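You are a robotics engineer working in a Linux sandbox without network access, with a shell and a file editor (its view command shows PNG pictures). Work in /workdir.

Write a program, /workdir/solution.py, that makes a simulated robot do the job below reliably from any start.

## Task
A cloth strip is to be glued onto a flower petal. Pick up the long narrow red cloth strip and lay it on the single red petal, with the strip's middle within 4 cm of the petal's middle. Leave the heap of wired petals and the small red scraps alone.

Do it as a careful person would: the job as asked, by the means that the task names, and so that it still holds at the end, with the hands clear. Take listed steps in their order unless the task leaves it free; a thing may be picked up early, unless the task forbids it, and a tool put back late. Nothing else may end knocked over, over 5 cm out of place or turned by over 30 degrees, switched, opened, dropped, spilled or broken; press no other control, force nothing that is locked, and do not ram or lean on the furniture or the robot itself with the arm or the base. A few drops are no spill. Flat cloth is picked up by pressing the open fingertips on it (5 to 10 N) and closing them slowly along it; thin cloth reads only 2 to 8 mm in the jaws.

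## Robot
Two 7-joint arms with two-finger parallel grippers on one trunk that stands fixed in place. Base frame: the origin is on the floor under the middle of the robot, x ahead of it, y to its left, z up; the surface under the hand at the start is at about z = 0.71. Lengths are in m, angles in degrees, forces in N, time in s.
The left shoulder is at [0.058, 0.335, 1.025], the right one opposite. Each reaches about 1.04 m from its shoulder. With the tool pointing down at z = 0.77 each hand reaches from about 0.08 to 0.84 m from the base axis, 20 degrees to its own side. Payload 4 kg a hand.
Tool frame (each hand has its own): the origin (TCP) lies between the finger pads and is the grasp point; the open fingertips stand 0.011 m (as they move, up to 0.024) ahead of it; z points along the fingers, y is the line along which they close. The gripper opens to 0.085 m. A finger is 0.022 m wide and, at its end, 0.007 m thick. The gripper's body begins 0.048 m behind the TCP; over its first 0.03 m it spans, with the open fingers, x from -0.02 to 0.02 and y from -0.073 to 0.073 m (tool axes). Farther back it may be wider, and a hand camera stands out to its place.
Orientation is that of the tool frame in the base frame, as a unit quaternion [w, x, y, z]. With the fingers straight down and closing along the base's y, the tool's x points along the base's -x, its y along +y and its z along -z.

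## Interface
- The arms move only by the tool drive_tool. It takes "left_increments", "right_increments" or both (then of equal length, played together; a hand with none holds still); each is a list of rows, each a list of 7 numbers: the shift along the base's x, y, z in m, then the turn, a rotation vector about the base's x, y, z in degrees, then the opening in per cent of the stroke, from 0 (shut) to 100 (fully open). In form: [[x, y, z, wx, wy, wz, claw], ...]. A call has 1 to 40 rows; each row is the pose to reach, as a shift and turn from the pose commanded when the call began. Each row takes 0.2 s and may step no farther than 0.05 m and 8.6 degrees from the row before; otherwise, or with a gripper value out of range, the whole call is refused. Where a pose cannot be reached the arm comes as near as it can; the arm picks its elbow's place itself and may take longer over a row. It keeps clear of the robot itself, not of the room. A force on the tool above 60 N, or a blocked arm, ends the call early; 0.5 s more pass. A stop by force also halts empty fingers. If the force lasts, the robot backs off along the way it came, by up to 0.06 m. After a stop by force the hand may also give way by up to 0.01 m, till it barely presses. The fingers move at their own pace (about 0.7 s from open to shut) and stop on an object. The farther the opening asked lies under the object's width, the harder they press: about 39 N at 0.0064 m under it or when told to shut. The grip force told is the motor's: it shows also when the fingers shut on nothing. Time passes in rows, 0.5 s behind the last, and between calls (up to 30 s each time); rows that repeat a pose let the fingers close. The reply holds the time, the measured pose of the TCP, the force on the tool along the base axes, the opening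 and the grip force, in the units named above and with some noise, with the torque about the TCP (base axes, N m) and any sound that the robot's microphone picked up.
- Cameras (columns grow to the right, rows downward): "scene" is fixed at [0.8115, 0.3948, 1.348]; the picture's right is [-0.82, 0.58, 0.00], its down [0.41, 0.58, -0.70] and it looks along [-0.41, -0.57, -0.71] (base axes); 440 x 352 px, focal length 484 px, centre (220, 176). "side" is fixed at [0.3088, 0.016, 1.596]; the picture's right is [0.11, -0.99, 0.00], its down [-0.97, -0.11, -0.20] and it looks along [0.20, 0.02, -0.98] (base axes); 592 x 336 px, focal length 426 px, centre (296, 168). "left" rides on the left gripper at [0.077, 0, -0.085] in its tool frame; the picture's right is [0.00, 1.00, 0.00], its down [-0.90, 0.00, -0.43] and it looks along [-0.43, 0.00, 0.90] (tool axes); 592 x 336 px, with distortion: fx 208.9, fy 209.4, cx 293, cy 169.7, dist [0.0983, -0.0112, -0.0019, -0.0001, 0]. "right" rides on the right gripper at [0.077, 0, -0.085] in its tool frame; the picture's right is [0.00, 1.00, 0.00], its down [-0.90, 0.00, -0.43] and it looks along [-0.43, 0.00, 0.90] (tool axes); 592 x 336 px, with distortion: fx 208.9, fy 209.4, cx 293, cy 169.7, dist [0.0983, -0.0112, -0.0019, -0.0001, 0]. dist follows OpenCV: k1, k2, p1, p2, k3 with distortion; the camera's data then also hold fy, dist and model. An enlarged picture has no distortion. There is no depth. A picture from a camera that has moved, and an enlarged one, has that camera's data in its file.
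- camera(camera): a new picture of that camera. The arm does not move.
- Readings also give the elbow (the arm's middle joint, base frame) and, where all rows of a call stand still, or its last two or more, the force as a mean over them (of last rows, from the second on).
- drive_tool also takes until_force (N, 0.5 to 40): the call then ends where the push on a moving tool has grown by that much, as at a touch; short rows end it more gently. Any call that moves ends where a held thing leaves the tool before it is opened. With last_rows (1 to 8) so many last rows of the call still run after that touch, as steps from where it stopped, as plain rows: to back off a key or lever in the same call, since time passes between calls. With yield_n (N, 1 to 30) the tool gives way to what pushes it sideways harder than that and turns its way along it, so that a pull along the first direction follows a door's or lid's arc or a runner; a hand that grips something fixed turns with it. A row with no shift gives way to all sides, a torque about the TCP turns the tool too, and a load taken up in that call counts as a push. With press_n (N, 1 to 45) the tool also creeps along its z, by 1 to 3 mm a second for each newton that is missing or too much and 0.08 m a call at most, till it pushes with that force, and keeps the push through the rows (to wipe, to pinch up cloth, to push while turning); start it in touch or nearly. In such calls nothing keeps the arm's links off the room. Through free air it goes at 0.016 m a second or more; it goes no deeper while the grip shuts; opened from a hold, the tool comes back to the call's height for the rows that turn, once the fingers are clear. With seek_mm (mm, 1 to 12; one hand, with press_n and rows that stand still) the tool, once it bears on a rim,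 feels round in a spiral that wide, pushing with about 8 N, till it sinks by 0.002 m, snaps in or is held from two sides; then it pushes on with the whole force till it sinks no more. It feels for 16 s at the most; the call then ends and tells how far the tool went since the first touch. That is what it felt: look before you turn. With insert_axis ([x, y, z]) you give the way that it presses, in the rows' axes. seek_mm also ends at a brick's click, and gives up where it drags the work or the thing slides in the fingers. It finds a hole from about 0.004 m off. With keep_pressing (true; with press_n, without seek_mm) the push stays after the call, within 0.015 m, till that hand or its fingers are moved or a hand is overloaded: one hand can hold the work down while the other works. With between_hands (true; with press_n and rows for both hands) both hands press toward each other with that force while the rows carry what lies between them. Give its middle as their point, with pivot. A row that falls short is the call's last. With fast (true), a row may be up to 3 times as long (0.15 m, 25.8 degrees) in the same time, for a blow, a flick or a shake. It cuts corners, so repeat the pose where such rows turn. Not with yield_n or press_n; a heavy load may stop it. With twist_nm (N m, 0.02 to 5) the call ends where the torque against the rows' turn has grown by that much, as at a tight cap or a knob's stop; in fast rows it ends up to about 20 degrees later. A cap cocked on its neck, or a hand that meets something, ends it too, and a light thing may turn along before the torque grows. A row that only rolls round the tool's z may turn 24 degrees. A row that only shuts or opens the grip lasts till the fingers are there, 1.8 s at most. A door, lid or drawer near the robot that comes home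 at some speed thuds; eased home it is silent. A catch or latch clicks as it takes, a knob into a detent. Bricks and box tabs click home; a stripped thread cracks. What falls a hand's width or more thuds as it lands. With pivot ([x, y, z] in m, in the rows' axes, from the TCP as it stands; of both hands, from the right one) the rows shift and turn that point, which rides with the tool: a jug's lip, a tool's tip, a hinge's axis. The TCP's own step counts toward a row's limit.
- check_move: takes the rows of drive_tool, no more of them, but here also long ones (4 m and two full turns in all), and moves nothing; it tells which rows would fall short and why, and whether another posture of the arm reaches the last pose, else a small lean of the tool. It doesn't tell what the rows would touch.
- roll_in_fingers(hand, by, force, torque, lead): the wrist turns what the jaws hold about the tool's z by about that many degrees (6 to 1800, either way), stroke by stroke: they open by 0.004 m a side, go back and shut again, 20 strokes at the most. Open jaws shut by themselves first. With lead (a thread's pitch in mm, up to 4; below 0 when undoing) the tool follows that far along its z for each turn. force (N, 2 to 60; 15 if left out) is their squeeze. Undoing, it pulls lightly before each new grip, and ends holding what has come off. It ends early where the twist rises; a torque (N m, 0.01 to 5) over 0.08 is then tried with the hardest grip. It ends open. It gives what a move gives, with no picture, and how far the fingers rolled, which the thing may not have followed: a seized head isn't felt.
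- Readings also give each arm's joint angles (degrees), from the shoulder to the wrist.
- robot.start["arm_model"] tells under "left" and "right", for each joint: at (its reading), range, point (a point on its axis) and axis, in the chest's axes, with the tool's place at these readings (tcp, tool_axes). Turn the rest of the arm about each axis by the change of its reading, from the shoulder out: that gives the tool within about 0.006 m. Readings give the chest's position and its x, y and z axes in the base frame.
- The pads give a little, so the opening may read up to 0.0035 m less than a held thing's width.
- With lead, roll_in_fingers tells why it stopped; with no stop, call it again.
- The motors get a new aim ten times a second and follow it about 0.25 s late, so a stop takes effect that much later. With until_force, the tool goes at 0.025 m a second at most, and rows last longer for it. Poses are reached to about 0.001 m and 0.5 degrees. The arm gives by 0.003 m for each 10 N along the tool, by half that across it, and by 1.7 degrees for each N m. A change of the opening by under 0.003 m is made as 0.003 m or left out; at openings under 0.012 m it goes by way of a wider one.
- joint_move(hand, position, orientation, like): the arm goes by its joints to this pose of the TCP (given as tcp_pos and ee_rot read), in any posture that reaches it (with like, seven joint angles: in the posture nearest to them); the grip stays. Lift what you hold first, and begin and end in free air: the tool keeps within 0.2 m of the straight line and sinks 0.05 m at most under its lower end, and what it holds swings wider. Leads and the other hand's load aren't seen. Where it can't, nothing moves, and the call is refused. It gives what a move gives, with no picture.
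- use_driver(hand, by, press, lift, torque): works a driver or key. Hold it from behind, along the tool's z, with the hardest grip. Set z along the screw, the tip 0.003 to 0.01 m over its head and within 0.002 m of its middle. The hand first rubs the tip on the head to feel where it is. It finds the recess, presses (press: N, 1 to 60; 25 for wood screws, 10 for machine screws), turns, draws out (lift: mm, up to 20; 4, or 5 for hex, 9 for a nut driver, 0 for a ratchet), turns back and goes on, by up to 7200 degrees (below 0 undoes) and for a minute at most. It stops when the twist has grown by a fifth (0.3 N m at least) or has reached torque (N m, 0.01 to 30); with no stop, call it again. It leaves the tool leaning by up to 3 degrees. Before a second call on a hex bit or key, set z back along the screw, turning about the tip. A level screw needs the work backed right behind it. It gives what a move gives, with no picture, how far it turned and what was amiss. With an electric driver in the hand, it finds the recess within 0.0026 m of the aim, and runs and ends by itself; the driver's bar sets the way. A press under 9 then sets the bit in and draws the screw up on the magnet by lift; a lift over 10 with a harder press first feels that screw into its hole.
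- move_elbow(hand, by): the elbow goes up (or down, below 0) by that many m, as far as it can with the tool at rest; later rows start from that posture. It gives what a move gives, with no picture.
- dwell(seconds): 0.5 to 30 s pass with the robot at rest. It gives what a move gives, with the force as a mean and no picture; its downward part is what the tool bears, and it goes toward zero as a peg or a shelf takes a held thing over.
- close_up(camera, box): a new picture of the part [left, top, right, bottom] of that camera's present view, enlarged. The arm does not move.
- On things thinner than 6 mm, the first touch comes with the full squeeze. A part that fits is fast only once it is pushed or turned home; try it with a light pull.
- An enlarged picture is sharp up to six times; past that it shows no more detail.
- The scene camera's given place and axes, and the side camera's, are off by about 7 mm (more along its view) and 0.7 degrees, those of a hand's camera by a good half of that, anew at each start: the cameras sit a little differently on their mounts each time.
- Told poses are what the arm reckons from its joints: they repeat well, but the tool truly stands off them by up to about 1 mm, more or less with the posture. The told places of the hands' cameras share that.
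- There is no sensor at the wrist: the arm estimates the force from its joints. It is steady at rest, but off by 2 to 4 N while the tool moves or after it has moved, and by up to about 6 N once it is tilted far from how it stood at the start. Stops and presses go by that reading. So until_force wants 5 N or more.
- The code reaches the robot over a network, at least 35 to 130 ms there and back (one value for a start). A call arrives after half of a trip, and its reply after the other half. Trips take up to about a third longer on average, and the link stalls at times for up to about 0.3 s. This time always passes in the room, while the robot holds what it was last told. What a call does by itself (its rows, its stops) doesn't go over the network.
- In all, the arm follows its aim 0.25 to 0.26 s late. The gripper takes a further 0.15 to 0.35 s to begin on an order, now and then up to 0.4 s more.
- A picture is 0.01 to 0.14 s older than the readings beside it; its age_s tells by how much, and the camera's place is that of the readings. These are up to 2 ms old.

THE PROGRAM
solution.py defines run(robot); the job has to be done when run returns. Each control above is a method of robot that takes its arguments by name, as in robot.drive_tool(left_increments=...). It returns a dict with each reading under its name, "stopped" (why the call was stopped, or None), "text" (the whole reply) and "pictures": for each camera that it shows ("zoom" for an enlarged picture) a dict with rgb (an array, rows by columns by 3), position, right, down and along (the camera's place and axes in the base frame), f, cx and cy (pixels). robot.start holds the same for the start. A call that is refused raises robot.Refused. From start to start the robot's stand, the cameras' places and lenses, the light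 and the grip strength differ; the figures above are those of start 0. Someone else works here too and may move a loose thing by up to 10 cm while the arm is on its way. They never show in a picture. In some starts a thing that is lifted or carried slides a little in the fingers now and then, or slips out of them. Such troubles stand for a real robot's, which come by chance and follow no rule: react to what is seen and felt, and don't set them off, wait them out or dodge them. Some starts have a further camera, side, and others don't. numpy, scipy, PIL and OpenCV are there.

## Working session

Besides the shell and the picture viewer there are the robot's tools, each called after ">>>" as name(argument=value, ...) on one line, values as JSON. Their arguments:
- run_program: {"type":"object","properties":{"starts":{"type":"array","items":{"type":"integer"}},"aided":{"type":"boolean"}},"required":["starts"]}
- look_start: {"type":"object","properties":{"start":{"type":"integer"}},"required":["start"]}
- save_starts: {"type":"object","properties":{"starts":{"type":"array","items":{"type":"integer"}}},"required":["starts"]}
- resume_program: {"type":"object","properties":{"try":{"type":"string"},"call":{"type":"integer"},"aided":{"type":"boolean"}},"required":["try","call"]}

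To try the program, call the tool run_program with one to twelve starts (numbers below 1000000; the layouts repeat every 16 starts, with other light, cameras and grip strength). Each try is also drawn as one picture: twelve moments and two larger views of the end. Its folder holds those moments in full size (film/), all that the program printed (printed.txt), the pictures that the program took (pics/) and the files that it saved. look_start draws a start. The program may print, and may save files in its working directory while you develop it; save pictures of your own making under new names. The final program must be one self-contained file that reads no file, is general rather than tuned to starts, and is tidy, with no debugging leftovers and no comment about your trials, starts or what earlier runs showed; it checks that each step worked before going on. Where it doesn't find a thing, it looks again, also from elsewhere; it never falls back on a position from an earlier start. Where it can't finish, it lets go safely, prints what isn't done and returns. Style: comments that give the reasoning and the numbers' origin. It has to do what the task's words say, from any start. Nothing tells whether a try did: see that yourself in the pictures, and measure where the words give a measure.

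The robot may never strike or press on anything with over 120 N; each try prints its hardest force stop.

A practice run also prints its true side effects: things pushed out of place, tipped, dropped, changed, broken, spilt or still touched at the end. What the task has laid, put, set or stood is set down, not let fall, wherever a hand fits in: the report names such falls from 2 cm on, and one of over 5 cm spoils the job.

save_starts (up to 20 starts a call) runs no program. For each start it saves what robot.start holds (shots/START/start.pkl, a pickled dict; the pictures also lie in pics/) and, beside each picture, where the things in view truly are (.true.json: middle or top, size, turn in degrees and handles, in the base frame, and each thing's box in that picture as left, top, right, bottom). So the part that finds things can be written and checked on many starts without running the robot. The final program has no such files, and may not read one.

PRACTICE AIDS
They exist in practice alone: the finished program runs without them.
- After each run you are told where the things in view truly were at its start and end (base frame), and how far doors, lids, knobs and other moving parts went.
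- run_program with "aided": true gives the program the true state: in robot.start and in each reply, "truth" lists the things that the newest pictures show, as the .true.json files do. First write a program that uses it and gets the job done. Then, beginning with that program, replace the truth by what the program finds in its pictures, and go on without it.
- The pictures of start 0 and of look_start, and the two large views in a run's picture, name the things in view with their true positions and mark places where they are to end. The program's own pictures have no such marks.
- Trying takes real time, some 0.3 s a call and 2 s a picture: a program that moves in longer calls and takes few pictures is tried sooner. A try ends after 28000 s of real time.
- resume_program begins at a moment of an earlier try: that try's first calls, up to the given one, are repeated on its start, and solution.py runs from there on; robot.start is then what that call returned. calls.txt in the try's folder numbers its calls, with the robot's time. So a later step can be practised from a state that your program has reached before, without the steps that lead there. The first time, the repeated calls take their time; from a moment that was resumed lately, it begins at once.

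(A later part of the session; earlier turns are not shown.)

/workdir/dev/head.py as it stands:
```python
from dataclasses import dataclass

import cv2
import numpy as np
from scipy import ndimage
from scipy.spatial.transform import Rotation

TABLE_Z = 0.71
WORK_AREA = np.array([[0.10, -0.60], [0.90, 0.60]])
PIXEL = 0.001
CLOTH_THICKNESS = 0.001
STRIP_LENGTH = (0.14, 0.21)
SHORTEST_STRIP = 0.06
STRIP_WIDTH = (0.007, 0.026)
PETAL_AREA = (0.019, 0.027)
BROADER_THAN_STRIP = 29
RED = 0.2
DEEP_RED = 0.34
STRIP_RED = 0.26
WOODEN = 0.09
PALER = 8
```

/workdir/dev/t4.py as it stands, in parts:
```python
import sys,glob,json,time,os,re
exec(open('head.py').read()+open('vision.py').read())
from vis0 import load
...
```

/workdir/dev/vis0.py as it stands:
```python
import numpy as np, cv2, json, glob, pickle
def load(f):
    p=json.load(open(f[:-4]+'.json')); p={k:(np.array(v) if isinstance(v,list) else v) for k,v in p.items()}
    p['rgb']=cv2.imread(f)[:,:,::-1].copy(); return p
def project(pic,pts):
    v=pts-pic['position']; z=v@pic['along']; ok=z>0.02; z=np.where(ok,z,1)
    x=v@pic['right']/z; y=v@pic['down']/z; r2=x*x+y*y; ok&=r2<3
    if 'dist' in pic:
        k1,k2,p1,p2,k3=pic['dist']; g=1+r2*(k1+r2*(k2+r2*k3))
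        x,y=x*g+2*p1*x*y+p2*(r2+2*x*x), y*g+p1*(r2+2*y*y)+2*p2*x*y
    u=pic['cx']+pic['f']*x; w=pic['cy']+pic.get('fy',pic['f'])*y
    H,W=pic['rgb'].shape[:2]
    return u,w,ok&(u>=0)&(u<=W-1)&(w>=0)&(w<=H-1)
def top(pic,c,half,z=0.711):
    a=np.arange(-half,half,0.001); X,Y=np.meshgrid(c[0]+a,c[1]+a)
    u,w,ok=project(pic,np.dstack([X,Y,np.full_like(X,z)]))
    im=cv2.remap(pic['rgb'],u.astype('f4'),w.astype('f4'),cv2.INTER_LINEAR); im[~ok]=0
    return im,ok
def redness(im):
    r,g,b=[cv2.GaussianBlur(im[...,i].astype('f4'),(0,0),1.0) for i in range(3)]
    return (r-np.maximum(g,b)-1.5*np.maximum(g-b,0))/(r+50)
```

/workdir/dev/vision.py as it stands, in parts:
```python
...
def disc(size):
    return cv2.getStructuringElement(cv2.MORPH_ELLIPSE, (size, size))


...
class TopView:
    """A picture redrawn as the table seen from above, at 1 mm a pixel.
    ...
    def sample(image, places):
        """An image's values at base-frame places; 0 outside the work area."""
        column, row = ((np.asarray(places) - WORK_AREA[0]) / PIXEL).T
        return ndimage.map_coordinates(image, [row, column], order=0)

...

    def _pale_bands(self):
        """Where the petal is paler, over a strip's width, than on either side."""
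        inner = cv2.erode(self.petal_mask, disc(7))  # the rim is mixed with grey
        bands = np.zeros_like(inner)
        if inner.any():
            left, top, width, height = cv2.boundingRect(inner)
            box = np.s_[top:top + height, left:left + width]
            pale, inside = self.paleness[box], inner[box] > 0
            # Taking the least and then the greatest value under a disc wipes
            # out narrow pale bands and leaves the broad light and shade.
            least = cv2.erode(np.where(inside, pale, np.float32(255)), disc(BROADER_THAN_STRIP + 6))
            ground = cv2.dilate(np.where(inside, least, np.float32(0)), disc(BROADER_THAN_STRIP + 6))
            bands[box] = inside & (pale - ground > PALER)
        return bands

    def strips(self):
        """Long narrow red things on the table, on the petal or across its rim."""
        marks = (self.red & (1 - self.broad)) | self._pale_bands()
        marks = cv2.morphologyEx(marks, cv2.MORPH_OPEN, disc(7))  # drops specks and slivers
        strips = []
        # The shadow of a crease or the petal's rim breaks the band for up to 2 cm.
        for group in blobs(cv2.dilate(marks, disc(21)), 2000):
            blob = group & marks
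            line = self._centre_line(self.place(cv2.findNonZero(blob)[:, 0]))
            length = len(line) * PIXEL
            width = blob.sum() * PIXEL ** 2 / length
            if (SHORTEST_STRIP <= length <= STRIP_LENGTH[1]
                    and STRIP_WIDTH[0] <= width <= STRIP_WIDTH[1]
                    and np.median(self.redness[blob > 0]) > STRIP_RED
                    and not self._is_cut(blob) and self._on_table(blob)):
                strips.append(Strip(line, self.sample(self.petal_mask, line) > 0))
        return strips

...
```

>>> run_program(starts=[1,5], aided=true)

```text
start 1: the program ran to its end; ended at 131 s after 77 calls; force stops 0; side effects: none; picture: runs/007_start1/film.png
truly, at the start (base frame, m): cloth strip middle [0.4, -0.15, 0.711], its own corners [[0.481, -0.121, 0.711], [0.315, -0.165, 0.71], [0.319, -0.179, 0.71], [0.485, -0.135, 0.711]], 100% lying open; plain petal middle [0.411, 0.1, 0.712], its own corners [[0.344, 0.145, 0.71], [0.32, 0.068, 0.71], [0.462, 0.034, 0.71], [0.481, 0.149, 0.71]], 100% lying open; stem wire middle [0.703, 0.282, 0.721], turned -4.0 degrees; stem wire middle [0.7, 0.291, 0.721], turned -5.0 degrees; stem wire middle [0.703, 0.288, 0.721], turned -5.0 degrees; stem wire middle [0.711, 0.279, 0.721], turned -4.0 degrees; stem wire middle [0.69, 0.306, 0.721], turned -7.0 degrees; stem wire middle [0.711, 0.285, 0.721], turned -4.0 degrees; stem wire middle [0.687, 0.063, 0.728], turned -166.0 degrees; stem wire middle [0.689, 0.309, 0.721], turned -7.0 degrees; stem wire middle [0.706, 0.294, 0.721], turned -6.0 degrees; stem wire middle [0.7, 0.3, 0.721], turned -6.0 degrees; stem wire middle [0.7, 0.303, 0.721], turned -7.0 degrees; stem wire middle [0.706, 0.297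, 0.721], turned -6.0 degrees; stem wire middle [0.692, 0.312, 0.721], turned -7.0 degrees; cloth offcut middle [0.722, -0.242, 0.721], its own corners [[0.711, -0.258, 0.72], [0.734, -0.242, 0.721], [0.733, -0.227, 0.72], [0.71, -0.243, 0.72]], 100% lying open
truly, at the end (base frame, m): cloth strip middle [0.405, -0.146, 0.715], its own corners [[0.481, -0.109, 0.711], [0.324, -0.167, 0.719], [0.329, -0.181, 0.718], [0.486, -0.123, 0.71]], 100% lying open; plain petal middle [0.411, 0.1, 0.712], its own corners [[0.344, 0.145, 0.71], [0.32, 0.068, 0.71], [0.462, 0.034, 0.71], [0.481, 0.149, 0.71]], 100% lying open; stem wire middle [0.687, 0.063, 0.728], turned -166.0 degrees; cloth offcut middle [0.725, -0.221, 0.721], its own corners [[0.71, -0.229, 0.72], [0.738, -0.225, 0.721], [0.739, -0.212, 0.72], [0.711, -0.217, 0.72]], 100% lying open; cloth offcut middle [0.722, -0.242, 0.721], its own corners [[0.711, -0.258, 0.72], [0.734, -0.242, 0.721], [0.733, -0.227, 0.72], [0.71, -0.243, 0.72]], 100% lying open; glue gun cord middle [0.755, -0.127, 0.731]; cloth offcut middle [0.743, -0.251, 0.721], its own corners [[0.731, -0.254, 0.721], [0.756, -0.265, 0.722], [0.755, -0.249, 0.722], [0.73, -0.237, 0.72]], 100% lying open; cloth offcut middle [0.752, -0.23, 0.721], its own corners [[0.74, -0.243, 0.72], [0.767, -0.23, 0.72], [0.764, -0.217, 0.72], [0.737, -0.23, 0.72]], 100% lying open; cloth offcut middle [0.759, -0.207, 0.721], its own corners [[0.745, -0.208, 0.72], [0.767, -0.218, 0.72], [0.773, -0.207, 0.72], [0.751, -0.197, 0.72]], 100% lying open; cloth offcut middle [0.743, -0.274, 0.721], its own corners [[0.736, -0.283, 0.72], [0.759, -0.275, 0.721], [0.75, -0.265, 0.721], [0.728, -0.274, 0.72]], 100% lying open; cloth offcut middle [0.758, -0.251,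 0.722], its own corners [[0.745, -0.257, 0.722], [0.767, -0.257, 0.722], [0.772, -0.245, 0.722], [0.75, -0.245, 0.722]], 100% lying open; cloth offcut middle [0.76, -0.266, 0.721], its own corners [[0.761, -0.279, 0.72], [0.772, -0.256, 0.721], [0.759, -0.253, 0.721], [0.748, -0.276, 0.72]], 100% lying open; cloth offcut middle [0.776, -0.24, 0.721], its own corners [[0.774, -0.251, 0.721], [0.791, -0.234, 0.721], [0.778, -0.23, 0.721], [0.761, -0.247, 0.721]], 100% lying open; cloth offcut middle [0.773, -0.255, 0.72], its own corners [[0.759, -0.243, 0.72], [0.773, -0.267, 0.72], [0.788, -0.266, 0.72], [0.774, -0.242, 0.72]], 100% lying open; cloth offcut middle [0.784, -0.229, 0.72], its own corners [[0.768, -0.232, 0.72], [0.797, -0.24, 0.72], [0.8, -0.226, 0.72], [0.771, -0.218, 0.72]], 100% lying open; cloth offcut middle [0.794, -0.205, 0.72], its own corners [[0.779, -0.211, 0.72], [0.809, -0.211, 0.72], [0.808, -0.2, 0.72], [0.778, -0.2, 0.72]], 100% lying open
truly, parts that move: glue stick in the gun slides from 0 (shut) to 90 (open) mm: -0 at the start, -0 to -0 on the way, -0 at the end
empty 0.0 13.3 0.0
empty 0.0 18.4 0.0
0.32 every row is in reach
0.41 every row is in reach
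0.5 every row is in reach
0.6 right hand would fall short: row 2 (row 2: joint 4 at its end (1 is at the shoulder); short by 0.041 m and 0.0 degrees; no clear posture reaches the last pose from here; it does with the tool turned by [27.0, -13.0, 0.0] degrees about the base axes)
off 0.008 closed 0.0016 lifted 0.0016 None [0.4, -0.15, 0.767]
   laid [ 0.402 -0.15   0.712] -74.7 0.715
off -0.011 closed 0.0013 lifted 0.0013 None [0.403, -0.156, 0.766]
   laid [ 0.399 -0.152  0.713] -73.0 0.72
off 0.014 closed 0.0016 lifted 0.0016 None [0.397, -0.15, 0.769]
   laid [ 0.403 -0.148  0.713] -72.5 0.722
off -0.017 closed 0.0013 lifted 0.0013 None [0.402, -0.15, 0.77]
   laid [ 0.405 -0.146  0.715] -69.7 0.719
off 0.03 closed 0.0 lifted 0.0 None [0.405, -0.146, 0.715]
   laid [ 0.405 -0.146  0.715] -69.7 0.719

start 5: the program ran to its end; ended at 142 s after 77 calls; force stops 0; side effects: none; picture: runs/007_start5/film.png
truly, at the start (base frame, m): cloth strip middle [0.45, -0.15, 0.711], its own corners [[0.531, -0.12, 0.711], [0.365, -0.164, 0.71], [0.369, -0.179, 0.71], [0.535, -0.135, 0.711]], 100% lying open; plain petal middle [0.461, 0.1, 0.712], its own corners [[0.394, 0.145, 0.71], [0.37, 0.069, 0.71], [0.512, 0.034, 0.71], [0.531, 0.149, 0.71]], 100% lying open; cloth offcut middle [0.772, -0.242, 0.721], its own corners [[0.761, -0.258, 0.72], [0.784, -0.242, 0.721], [0.783, -0.227, 0.72], [0.76, -0.243, 0.72]], 100% lying open; cloth offcut middle [0.775, -0.221, 0.721], its own corners [[0.76, -0.229, 0.72], [0.788, -0.225, 0.721], [0.789, -0.212, 0.72], [0.761, -0.217, 0.72]], 100% lying open; cloth offcut middle [0.779, -0.309, 0.721], its own corners [[0.761, -0.316, 0.72], [0.796, -0.312, 0.72], [0.797, -0.301, 0.72], [0.762, -0.305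, 0.72]], 100% lying open; cloth offcut middle [0.793, -0.251, 0.721], its own corners [[0.781, -0.253, 0.721], [0.806, -0.265, 0.722], [0.805, -0.249, 0.722], [0.78, -0.237, 0.72]], 100% lying open; cloth offcut middle [0.793, -0.274, 0.721], its own corners [[0.787, -0.283, 0.72], [0.809, -0.275, 0.721], [0.8, -0.265, 0.721], [0.778, -0.273, 0.72]], 100% lying open; cloth offcut middle [0.802, -0.23, 0.721], its own corners [[0.79, -0.243, 0.72], [0.817, -0.23, 0.72], [0.814, -0.217, 0.72], [0.787, -0.23, 0.72]], 100% lying open; cloth offcut middle [0.808, -0.251, 0.722], its own corners [[0.795, -0.257, 0.722], [0.817, -0.257, 0.722], [0.822, -0.245, 0.722], [0.8, -0.245, 0.722]], 100% lying open; cloth offcut middle [0.81, -0.266, 0.721], its own corners [[0.811, -0.279, 0.72], [0.822, -0.256, 0.721], [0.809, -0.253, 0.721], [0.798, -0.276, 0.72]], 100% lying open; cloth offcut middle [0.809, -0.207, 0.721], its own corners [[0.795, -0.207, 0.72], [0.817, -0.218, 0.72], [0.823, -0.207, 0.72], [0.801, -0.197, 0.72]], 100% lying open; cloth offcut middle [0.823, -0.255, 0.72], its own corners [[0.809, -0.243, 0.72], [0.823, -0.267, 0.72], [0.838, -0.266, 0.72], [0.824, -0.242, 0.72]], 100% lying open; cloth offcut middle [0.827, -0.24, 0.721], its own corners [[0.825, -0.251, 0.721], [0.842, -0.234, 0.721], [0.829, -0.23, 0.721], [0.812, -0.247, 0.721]], 100% lying open; glue gun cord middle [0.805, -0.127, 0.731]; cloth offcut middle [0.834, -0.229, 0.72], its own corners [[0.818, -0.232, 0.72], [0.847, -0.239, 0.72], [0.85, -0.226, 0.72], [0.821, -0.218, 0.72]], 100% lying open; stem wire middle [0.737, 0.064, 0.728], turned -166.0 degrees
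truly, at the end (base frame, m): cloth strip middle [0.435, -0.16, 0.713], its own corners [[0.501, -0.124, 0.71], [0.36, -0.17, 0.71], [0.362, -0.185, 0.71], [0.508, -0.137, 0.712]], 100% lying open; plain petal middle [0.461, 0.1, 0.712], its own corners [[0.394, 0.145, 0.71], [0.37, 0.069, 0.71], [0.512, 0.034, 0.71], [0.531, 0.149, 0.71]], 100% lying open; cloth offcut middle [0.775, -0.221, 0.721], its own corners [[0.76, -0.229, 0.72], [0.788, -0.225, 0.721], [0.789, -0.212, 0.72], [0.761, -0.217, 0.72]], 100% lying open; cloth offcut middle [0.772, -0.242, 0.721], its own corners [[0.761, -0.258, 0.72], [0.784, -0.242, 0.721], [0.783, -0.227, 0.72], [0.76, -0.243, 0.72]], 100% lying open; stem wire middle [0.737, 0.064, 0.728], turned -166.0 degrees; glue gun cord middle [0.805, -0.127, 0.731]; cloth offcut middle [0.793, -0.251, 0.721], its own corners [[0.781, -0.253, 0.721], [0.806, -0.265, 0.722], [0.805, -0.249, 0.722], [0.78, -0.237, 0.72]], 100% lying open; cloth offcut middle [0.802, -0.23, 0.721], its own corners [[0.79, -0.243, 0.72], [0.817, -0.23, 0.72], [0.814, -0.217, 0.72], [0.787, -0.23, 0.72]], 100% lying open; cloth offcut middle [0.809, -0.207, 0.721], its own corners [[0.795, -0.207, 0.72], [0.817, -0.218, 0.72], [0.823, -0.207, 0.72], [0.801, -0.197, 0.72]], 100% lying open; cloth offcut middle [0.793, -0.274, 0.721], its own corners [[0.787, -0.283, 0.72], [0.809, -0.275, 0.721], [0.8, -0.265, 0.721], [0.778, -0.273, 0.72]], 100% lying open; cloth offcut middle [0.779, -0.309, 0.721], its own corners [[0.761, -0.316, 0.72], [0.796, -0.312, 0.72], [0.797, -0.301, 0.72], [0.762, -0.305, 0.72]], 100% lying open; cloth offcut middle [0.808, -0.251, 0.722], its own corners [[0.795, -0.257, 0.722], [0.817, -0.257, 0.722], [0.822, -0.245, 0.722],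 [0.8, -0.245, 0.722]], 100% lying open; cloth offcut middle [0.81, -0.266, 0.721], its own corners [[0.811, -0.279, 0.72], [0.822, -0.256, 0.721], [0.809, -0.253, 0.721], [0.798, -0.276, 0.72]], 100% lying open; cloth offcut middle [0.827, -0.24, 0.721], its own corners [[0.825, -0.251, 0.721], [0.842, -0.234, 0.721], [0.829, -0.23, 0.721], [0.812, -0.247, 0.721]], 100% lying open; cloth offcut middle [0.823, -0.255, 0.72], its own corners [[0.809, -0.243, 0.72], [0.823, -0.267, 0.72], [0.838, -0.266, 0.72], [0.824, -0.242, 0.72]], 100% lying open; cloth offcut middle [0.834, -0.229, 0.72], its own corners [[0.818, -0.232, 0.72], [0.847, -0.239, 0.72], [0.85, -0.226, 0.72], [0.821, -0.218, 0.72]], 100% lying open
empty 0.0 28.4 0.0
empty 0.0 28.1 0.0
0.32 every row is in reach
0.41 every row is in reach
0.5 every row is in reach
0.6 right hand would fall short: row 2 (row 2: joint 4 at its end (1 is at the shoulder); short by 0.041 m and 0.0 degrees; no clear posture reaches the last pose from here; it does with the tool turned by [27.0, -13.0, 0.0] degrees about the base axes)
off 0.008 closed 0.0012 lifted 0.0012 None [0.443, -0.151, 0.77]
   laid [ 0.445 -0.154  0.712] -62.7 0.716
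off -0.011 closed 0.0017 lifted 0.0017 None [0.439, -0.15, 0.77]
   laid [ 0.444 -0.147  0.713] -57.4 0.721
off 0.014 closed 0.0 lifted 0.0 None [0.452, -0.143, 0.713]
   laid [ 0.438 -0.153  0.713] -70.3 0.726
off -0.017 closed 0.0017 lifted 0.0017 None [0.441, -0.161, 0.77]
   laid [ 0.435 -0.16   0.713] -71.9 0.726
off 0.03 closed 0.0 lifted 0.0 None [0.435, -0.16, 0.713]
   laid [ 0.435 -0.16   0.713] -71.9 0.726
```

```bash
cd /workdir/dev && python3 - <<'EOF'
s=open('vision.py').read()
old=s[s.index("    def _pale_bands(self):"):s.index("    def strips(self):")]
new='''    def _pale_bands(self):
        """Where the petal is paler, over a strip's width, than on either side."""
        inner = cv2.erode(self.petal_mask, disc(7))  # the rim is mixed with grey
        # The top-hat keeps what is narrower than its disc and so leaves out the
        # broad light and shade. White outside lets no band form along the rim.
        pale = np.where(inner > 0, self.paleness, np.float32(255))
        lead = cv2.morphologyEx(pale, cv2.MORPH_TOPHAT, disc(BROADER_THAN_STRIP))
        return inner & (lead > PALER)

'''
open('vision.py','w').write(s.replace(old,new))
EOF
cat > t5.py <<'EOF'
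import sys,glob,json,time,os,re
exec(open('head.py').read()+open('vision.py').read())
from vis0 import load
if len(sys.argv)>1: PALER=float(sys.argv[1])
if len(sys.argv)>2: BROADER_THAN_STRIP=int(sys.argv[2])
t0=time.time();n=0
for s in [0,1,3,4,5,6,7,8,9,10,11,15]:
    F=sorted(glob.glob(f'../runs/006_start{s}/pics/*.png')); o=f'{s:2d} '
    for i in (4,5,6,13,14,15,18,19,20,21):
        v=TopView(load(F[i]),0.71); n+=1
        S=v.strips()
        o+=f"|{os.path.basename(F[i])[4:6]} "+' '.join(f"{t.length*1000:.0f}{'*' if t.on_petal.mean()>.5 else ''}" for t in S).ljust(9)
    print(o)
print((time.time()-t0)/n)
EOF
python3 t5.py 8; python3 t5.py 6; python3 t5.py 6 25
```

```text
 0 |le          |sc 181      |ri 178      |ri 73*      |le 86*      |sc          |ri 160*     |le 160*     |ri 161*     |sc 161*     
 1 |le          |sc 182      |ri 174      |ri 125*     |le 128*     |sc 63*      |ri 157*     |le 162*     |ri 157*     |sc 163*     
 3 |le          |sc 177      |ri 173      |ri 153*     |le 116*     |sc          |ri 166*     |le 156*     |ri 167*     |sc 170*     
 4 |le          |sc 179      |ri 176      |ri 111* 67* |le 94*      |sc 107*     |ri 174*     |le 155*     |ri 174*     |sc 158*     
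 5 |le          |sc 180      |ri 179      |ri 144*     |le 119* 65* |sc          |ri 160*     |le 162*     |ri 160*     |sc 96*      
 6 |le          |sc 180      |ri 176      |ri 129*     |le 118*     |sc 63*      |ri 81*      |le 162*     |ri 156*     |sc 163*     
 7 |le          |sc 178      |ri 177      |ri 88*      |le 83*      |sc          |ri 167*     |le 145*     |ri 166*     |sc          
 8 |le          |sc 179      |ri 184      |ri 128*     |le 107*     |sc          |ri 180*     |le 156*     |ri 179*     |sc 152*     
 9 |le          |sc 174      |ri 178      |ri 126*     |le 114*     |sc          |ri 176*     |le 159*     |ri 176*     |sc 154*     
10 |le          |sc 181      |ri 177      |ri 155*     |le 97*      |sc          |ri 158*     |le 160*     |ri 160*     |sc 162*     
11 |le          |sc 183      |ri 179      |ri 184*     |le 131*     |sc          |ri 151*     |le 154*     |ri 150*     |sc          
15 |le          |sc 178      |ri 180      |ri 122* 61* |le 122*     |sc 60*      |ri 159*     |le 162*     |ri 160*     |sc 174*     
0.14862842559814454
 0 |le          |sc 181      |ri 178      |ri 94*      |le 106*     |sc          |ri 161*     |le 162*     |ri 161*     |sc 163*     
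 1 |le          |sc 182      |ri 174      |ri 135*     |le 145*     |sc 66*      |ri 157*     |le 164*     |ri 157*     |sc 164*     
 3 |le          |sc 177      |ri 173      |ri 169*     |le 116*     |sc          |ri 167*     |le 157*     |ri 167*     |sc 170*     
 4 |le          |sc 179      |ri 176      |ri 112* 75* |le 96*      |sc 115*     |ri 175*     |le 156*     |ri 175*     |sc 160*     
 5 |le          |sc 180      |ri 179      |ri 191*     |le 188*     |sc          |ri 161*     |le 163*     |ri 161*     |sc 97*      
 6 |le          |sc 180      |ri 176      |ri 135*     |le 120*     |sc 115*     |ri 156*     |le 163*     |ri 158*     |sc 164*     
 7 |le          |sc 178      |ri 177      |ri 139*     |le 86*      |sc          |ri 167*     |le 147*     |ri 167*     |sc          
 8 |le          |sc 179      |ri 184      |ri 131*     |le 112*     |sc          |ri 180*     |le 158*     |ri 179*     |sc 154*     
 9 |le          |sc 174      |ri 178      |ri 138*     |le 118*     |sc          |ri 177*     |le 160*     |ri 176*     |sc 155*     
10 |le          |sc 181      |ri 177      |ri 157*     |le 101*     |sc 96*      |ri 159*     |le 161*     |ri 162*     |sc 162*     
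11 |le          |sc 183      |ri 179      |ri 178*     |le 132* 66* |sc          |ri 152*     |le 156*     |ri 151*     |sc          
15 |le          |sc 178      |ri 180      |ri 122* 64* |le 125* 60* |sc 68* 93*  |ri 160*     |le 164*     |ri 161*     |sc 175*     
0.15574293533960978
 0 |le          |sc 181      |ri 178      |ri 92*      |le 105*     |sc          |ri 161*     |le 162*     |ri 161*     |sc 163*     
 1 |le          |sc 182      |ri 174      |ri 128*     |le 149*     |sc 65*      |ri 159*     |le 163*     |ri 157*     |sc 164*     
 3 |le          |sc 177      |ri 173      |ri 151*     |le 118*     |sc          |ri 150*     |le 157*     |ri 150*     |sc 155*     
 4 |le          |sc 179      |ri 176      |ri 112* 73* |le 96*      |sc 114*     |ri 159*     |le 155*     |ri 161*     |sc 159*     
 5 |le          |sc 180      |ri 179      |ri 143*     |le 189*     |sc          |ri 161*     |le 163*     |ri 161*     |sc 96*      
 6 |le          |sc 180      |ri 176      |ri 142*     |le 120*     |sc 115*     |ri 156*     |le 163*     |ri 157*     |sc 164*     
 7 |le          |sc 178      |ri 177      |ri 138*     |le 85*      |sc          |ri 148*     |le 146*     |ri 146*     |sc          
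 8 |le          |sc 179      |ri 184      |ri 129*     |le 112*     |sc          |ri 164*     |le 158*     |ri 163*     |sc 153*     
 9 |le          |sc 174      |ri 178      |ri 109*     |le 115*     |sc          |ri 160*     |le 160*     |ri 159*     |sc 155*     
10 |le          |sc 181      |ri 177      |ri 147*     |le 101*     |sc          |ri 159*     |le 161*     |ri 162*     |sc 162*     
11 |le          |sc 183      |ri 179      |ri 179*     |le 132*     |sc          |ri 152*     |le 154*     |ri 151*     |sc          
15 |le          |sc 178      |ri 180      |ri 122* 64* |le 122*     |sc 60*      |ri 160*     |le 164*     |ri 161*     |sc 164*     
0.13218114972114564
```

```bash
cd /workdir/dev && cat > t6.py <<'EOF'
import sys,glob,json,time,os,re
exec(open('head.py').read()+open('vision.py').read())
from vis0 import load
for s in [0,1,3,4,5,6,7,8,9,10,11,15]:
    F=sorted(glob.glob(f'../runs/006_start{s}/pics/*.png')); o=f'{s:2d} '
    ref=TopView(load(F[7]),0.71).strips()[0]
    for i in (6,8,9):
        v=TopView(load(F[i]),0.71)
        o+=f"|{os.path.basename(F[i])[:3]} "+' '.join(f"{np.round((t.middle-ref.middle)*1000).astype(int).tolist()} {t.length*1000:.0f}" for t in v.strips()).ljust(24)+f" red {v.sample(v.red,ref.line).mean():.2f} {v.sample(cv2.dilate(v.red,disc(11)),ref.line).mean():.2f}"
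    print(o)
EOF
python3 t6.py
```

```text
 0 |005 [0, 4] 178               red 1.00 1.00|010 [0, 1] 172               red 0.94 1.00|013 [1, 2] 172               red 0.86 1.00
 1 |005 [1, 1] 174               red 1.00 1.00|010 [-1, 2] 166              red 0.91 1.00|013 [-1, 2] 166              red 0.82 1.00
 3 |005 [-7, -1] 173             red 0.98 1.00|010 [-1, 2] 163              red 0.89 1.00|013 [-1, 3] 162              red 0.80 0.98
 4 |005 [4, 4] 176               red 0.98 1.00|010 [-1, 1] 173              red 0.93 1.00|013 [0, 2] 172               red 0.85 1.00
 5 |005 [-7, 6] 179              red 0.96 0.99|010 [0, 0] 180               red 0.96 1.00|013 [1, 1] 180               red 0.85 1.00
 6 |005 [3, 0] 176               red 0.99 1.00|010 [-1, 2] 167              red 0.90 1.00|013 [-1, 3] 167              red 0.82 1.00
 7 |005 [2, -3] 177              red 0.99 1.00|010 [0, 1] 177               red 0.93 1.00|013 [0, 0] 177               red 0.84 0.99
 8 |005 [15, 0] 184              red 0.92 0.95|010 [0, 0] 188               red 1.00 1.00|013 [0, 0] 190               red 0.89 1.00
 9 |005 [3, 1] 178               red 0.98 1.00|010 [-1, 0] 179              red 0.98 1.00|013 [1, 0] 180               red 0.87 1.00
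10 |005 [-4, 1] 177              red 0.98 1.00|010 [1, 1] 175               red 0.95 1.00|013 [1, 1] 174               red 0.85 1.00
11 |005 [-7, -8] 179             red 0.95 0.98|010 [0, 0] 179               red 0.93 1.00|014 [0, 0] 179               red 0.88 1.00
15 |005 [-1, -6] 180             red 0.98 1.00|010 [0, 0] 179               red 0.94 1.00|013 [1, 1] 180               red 0.88 1.00
```

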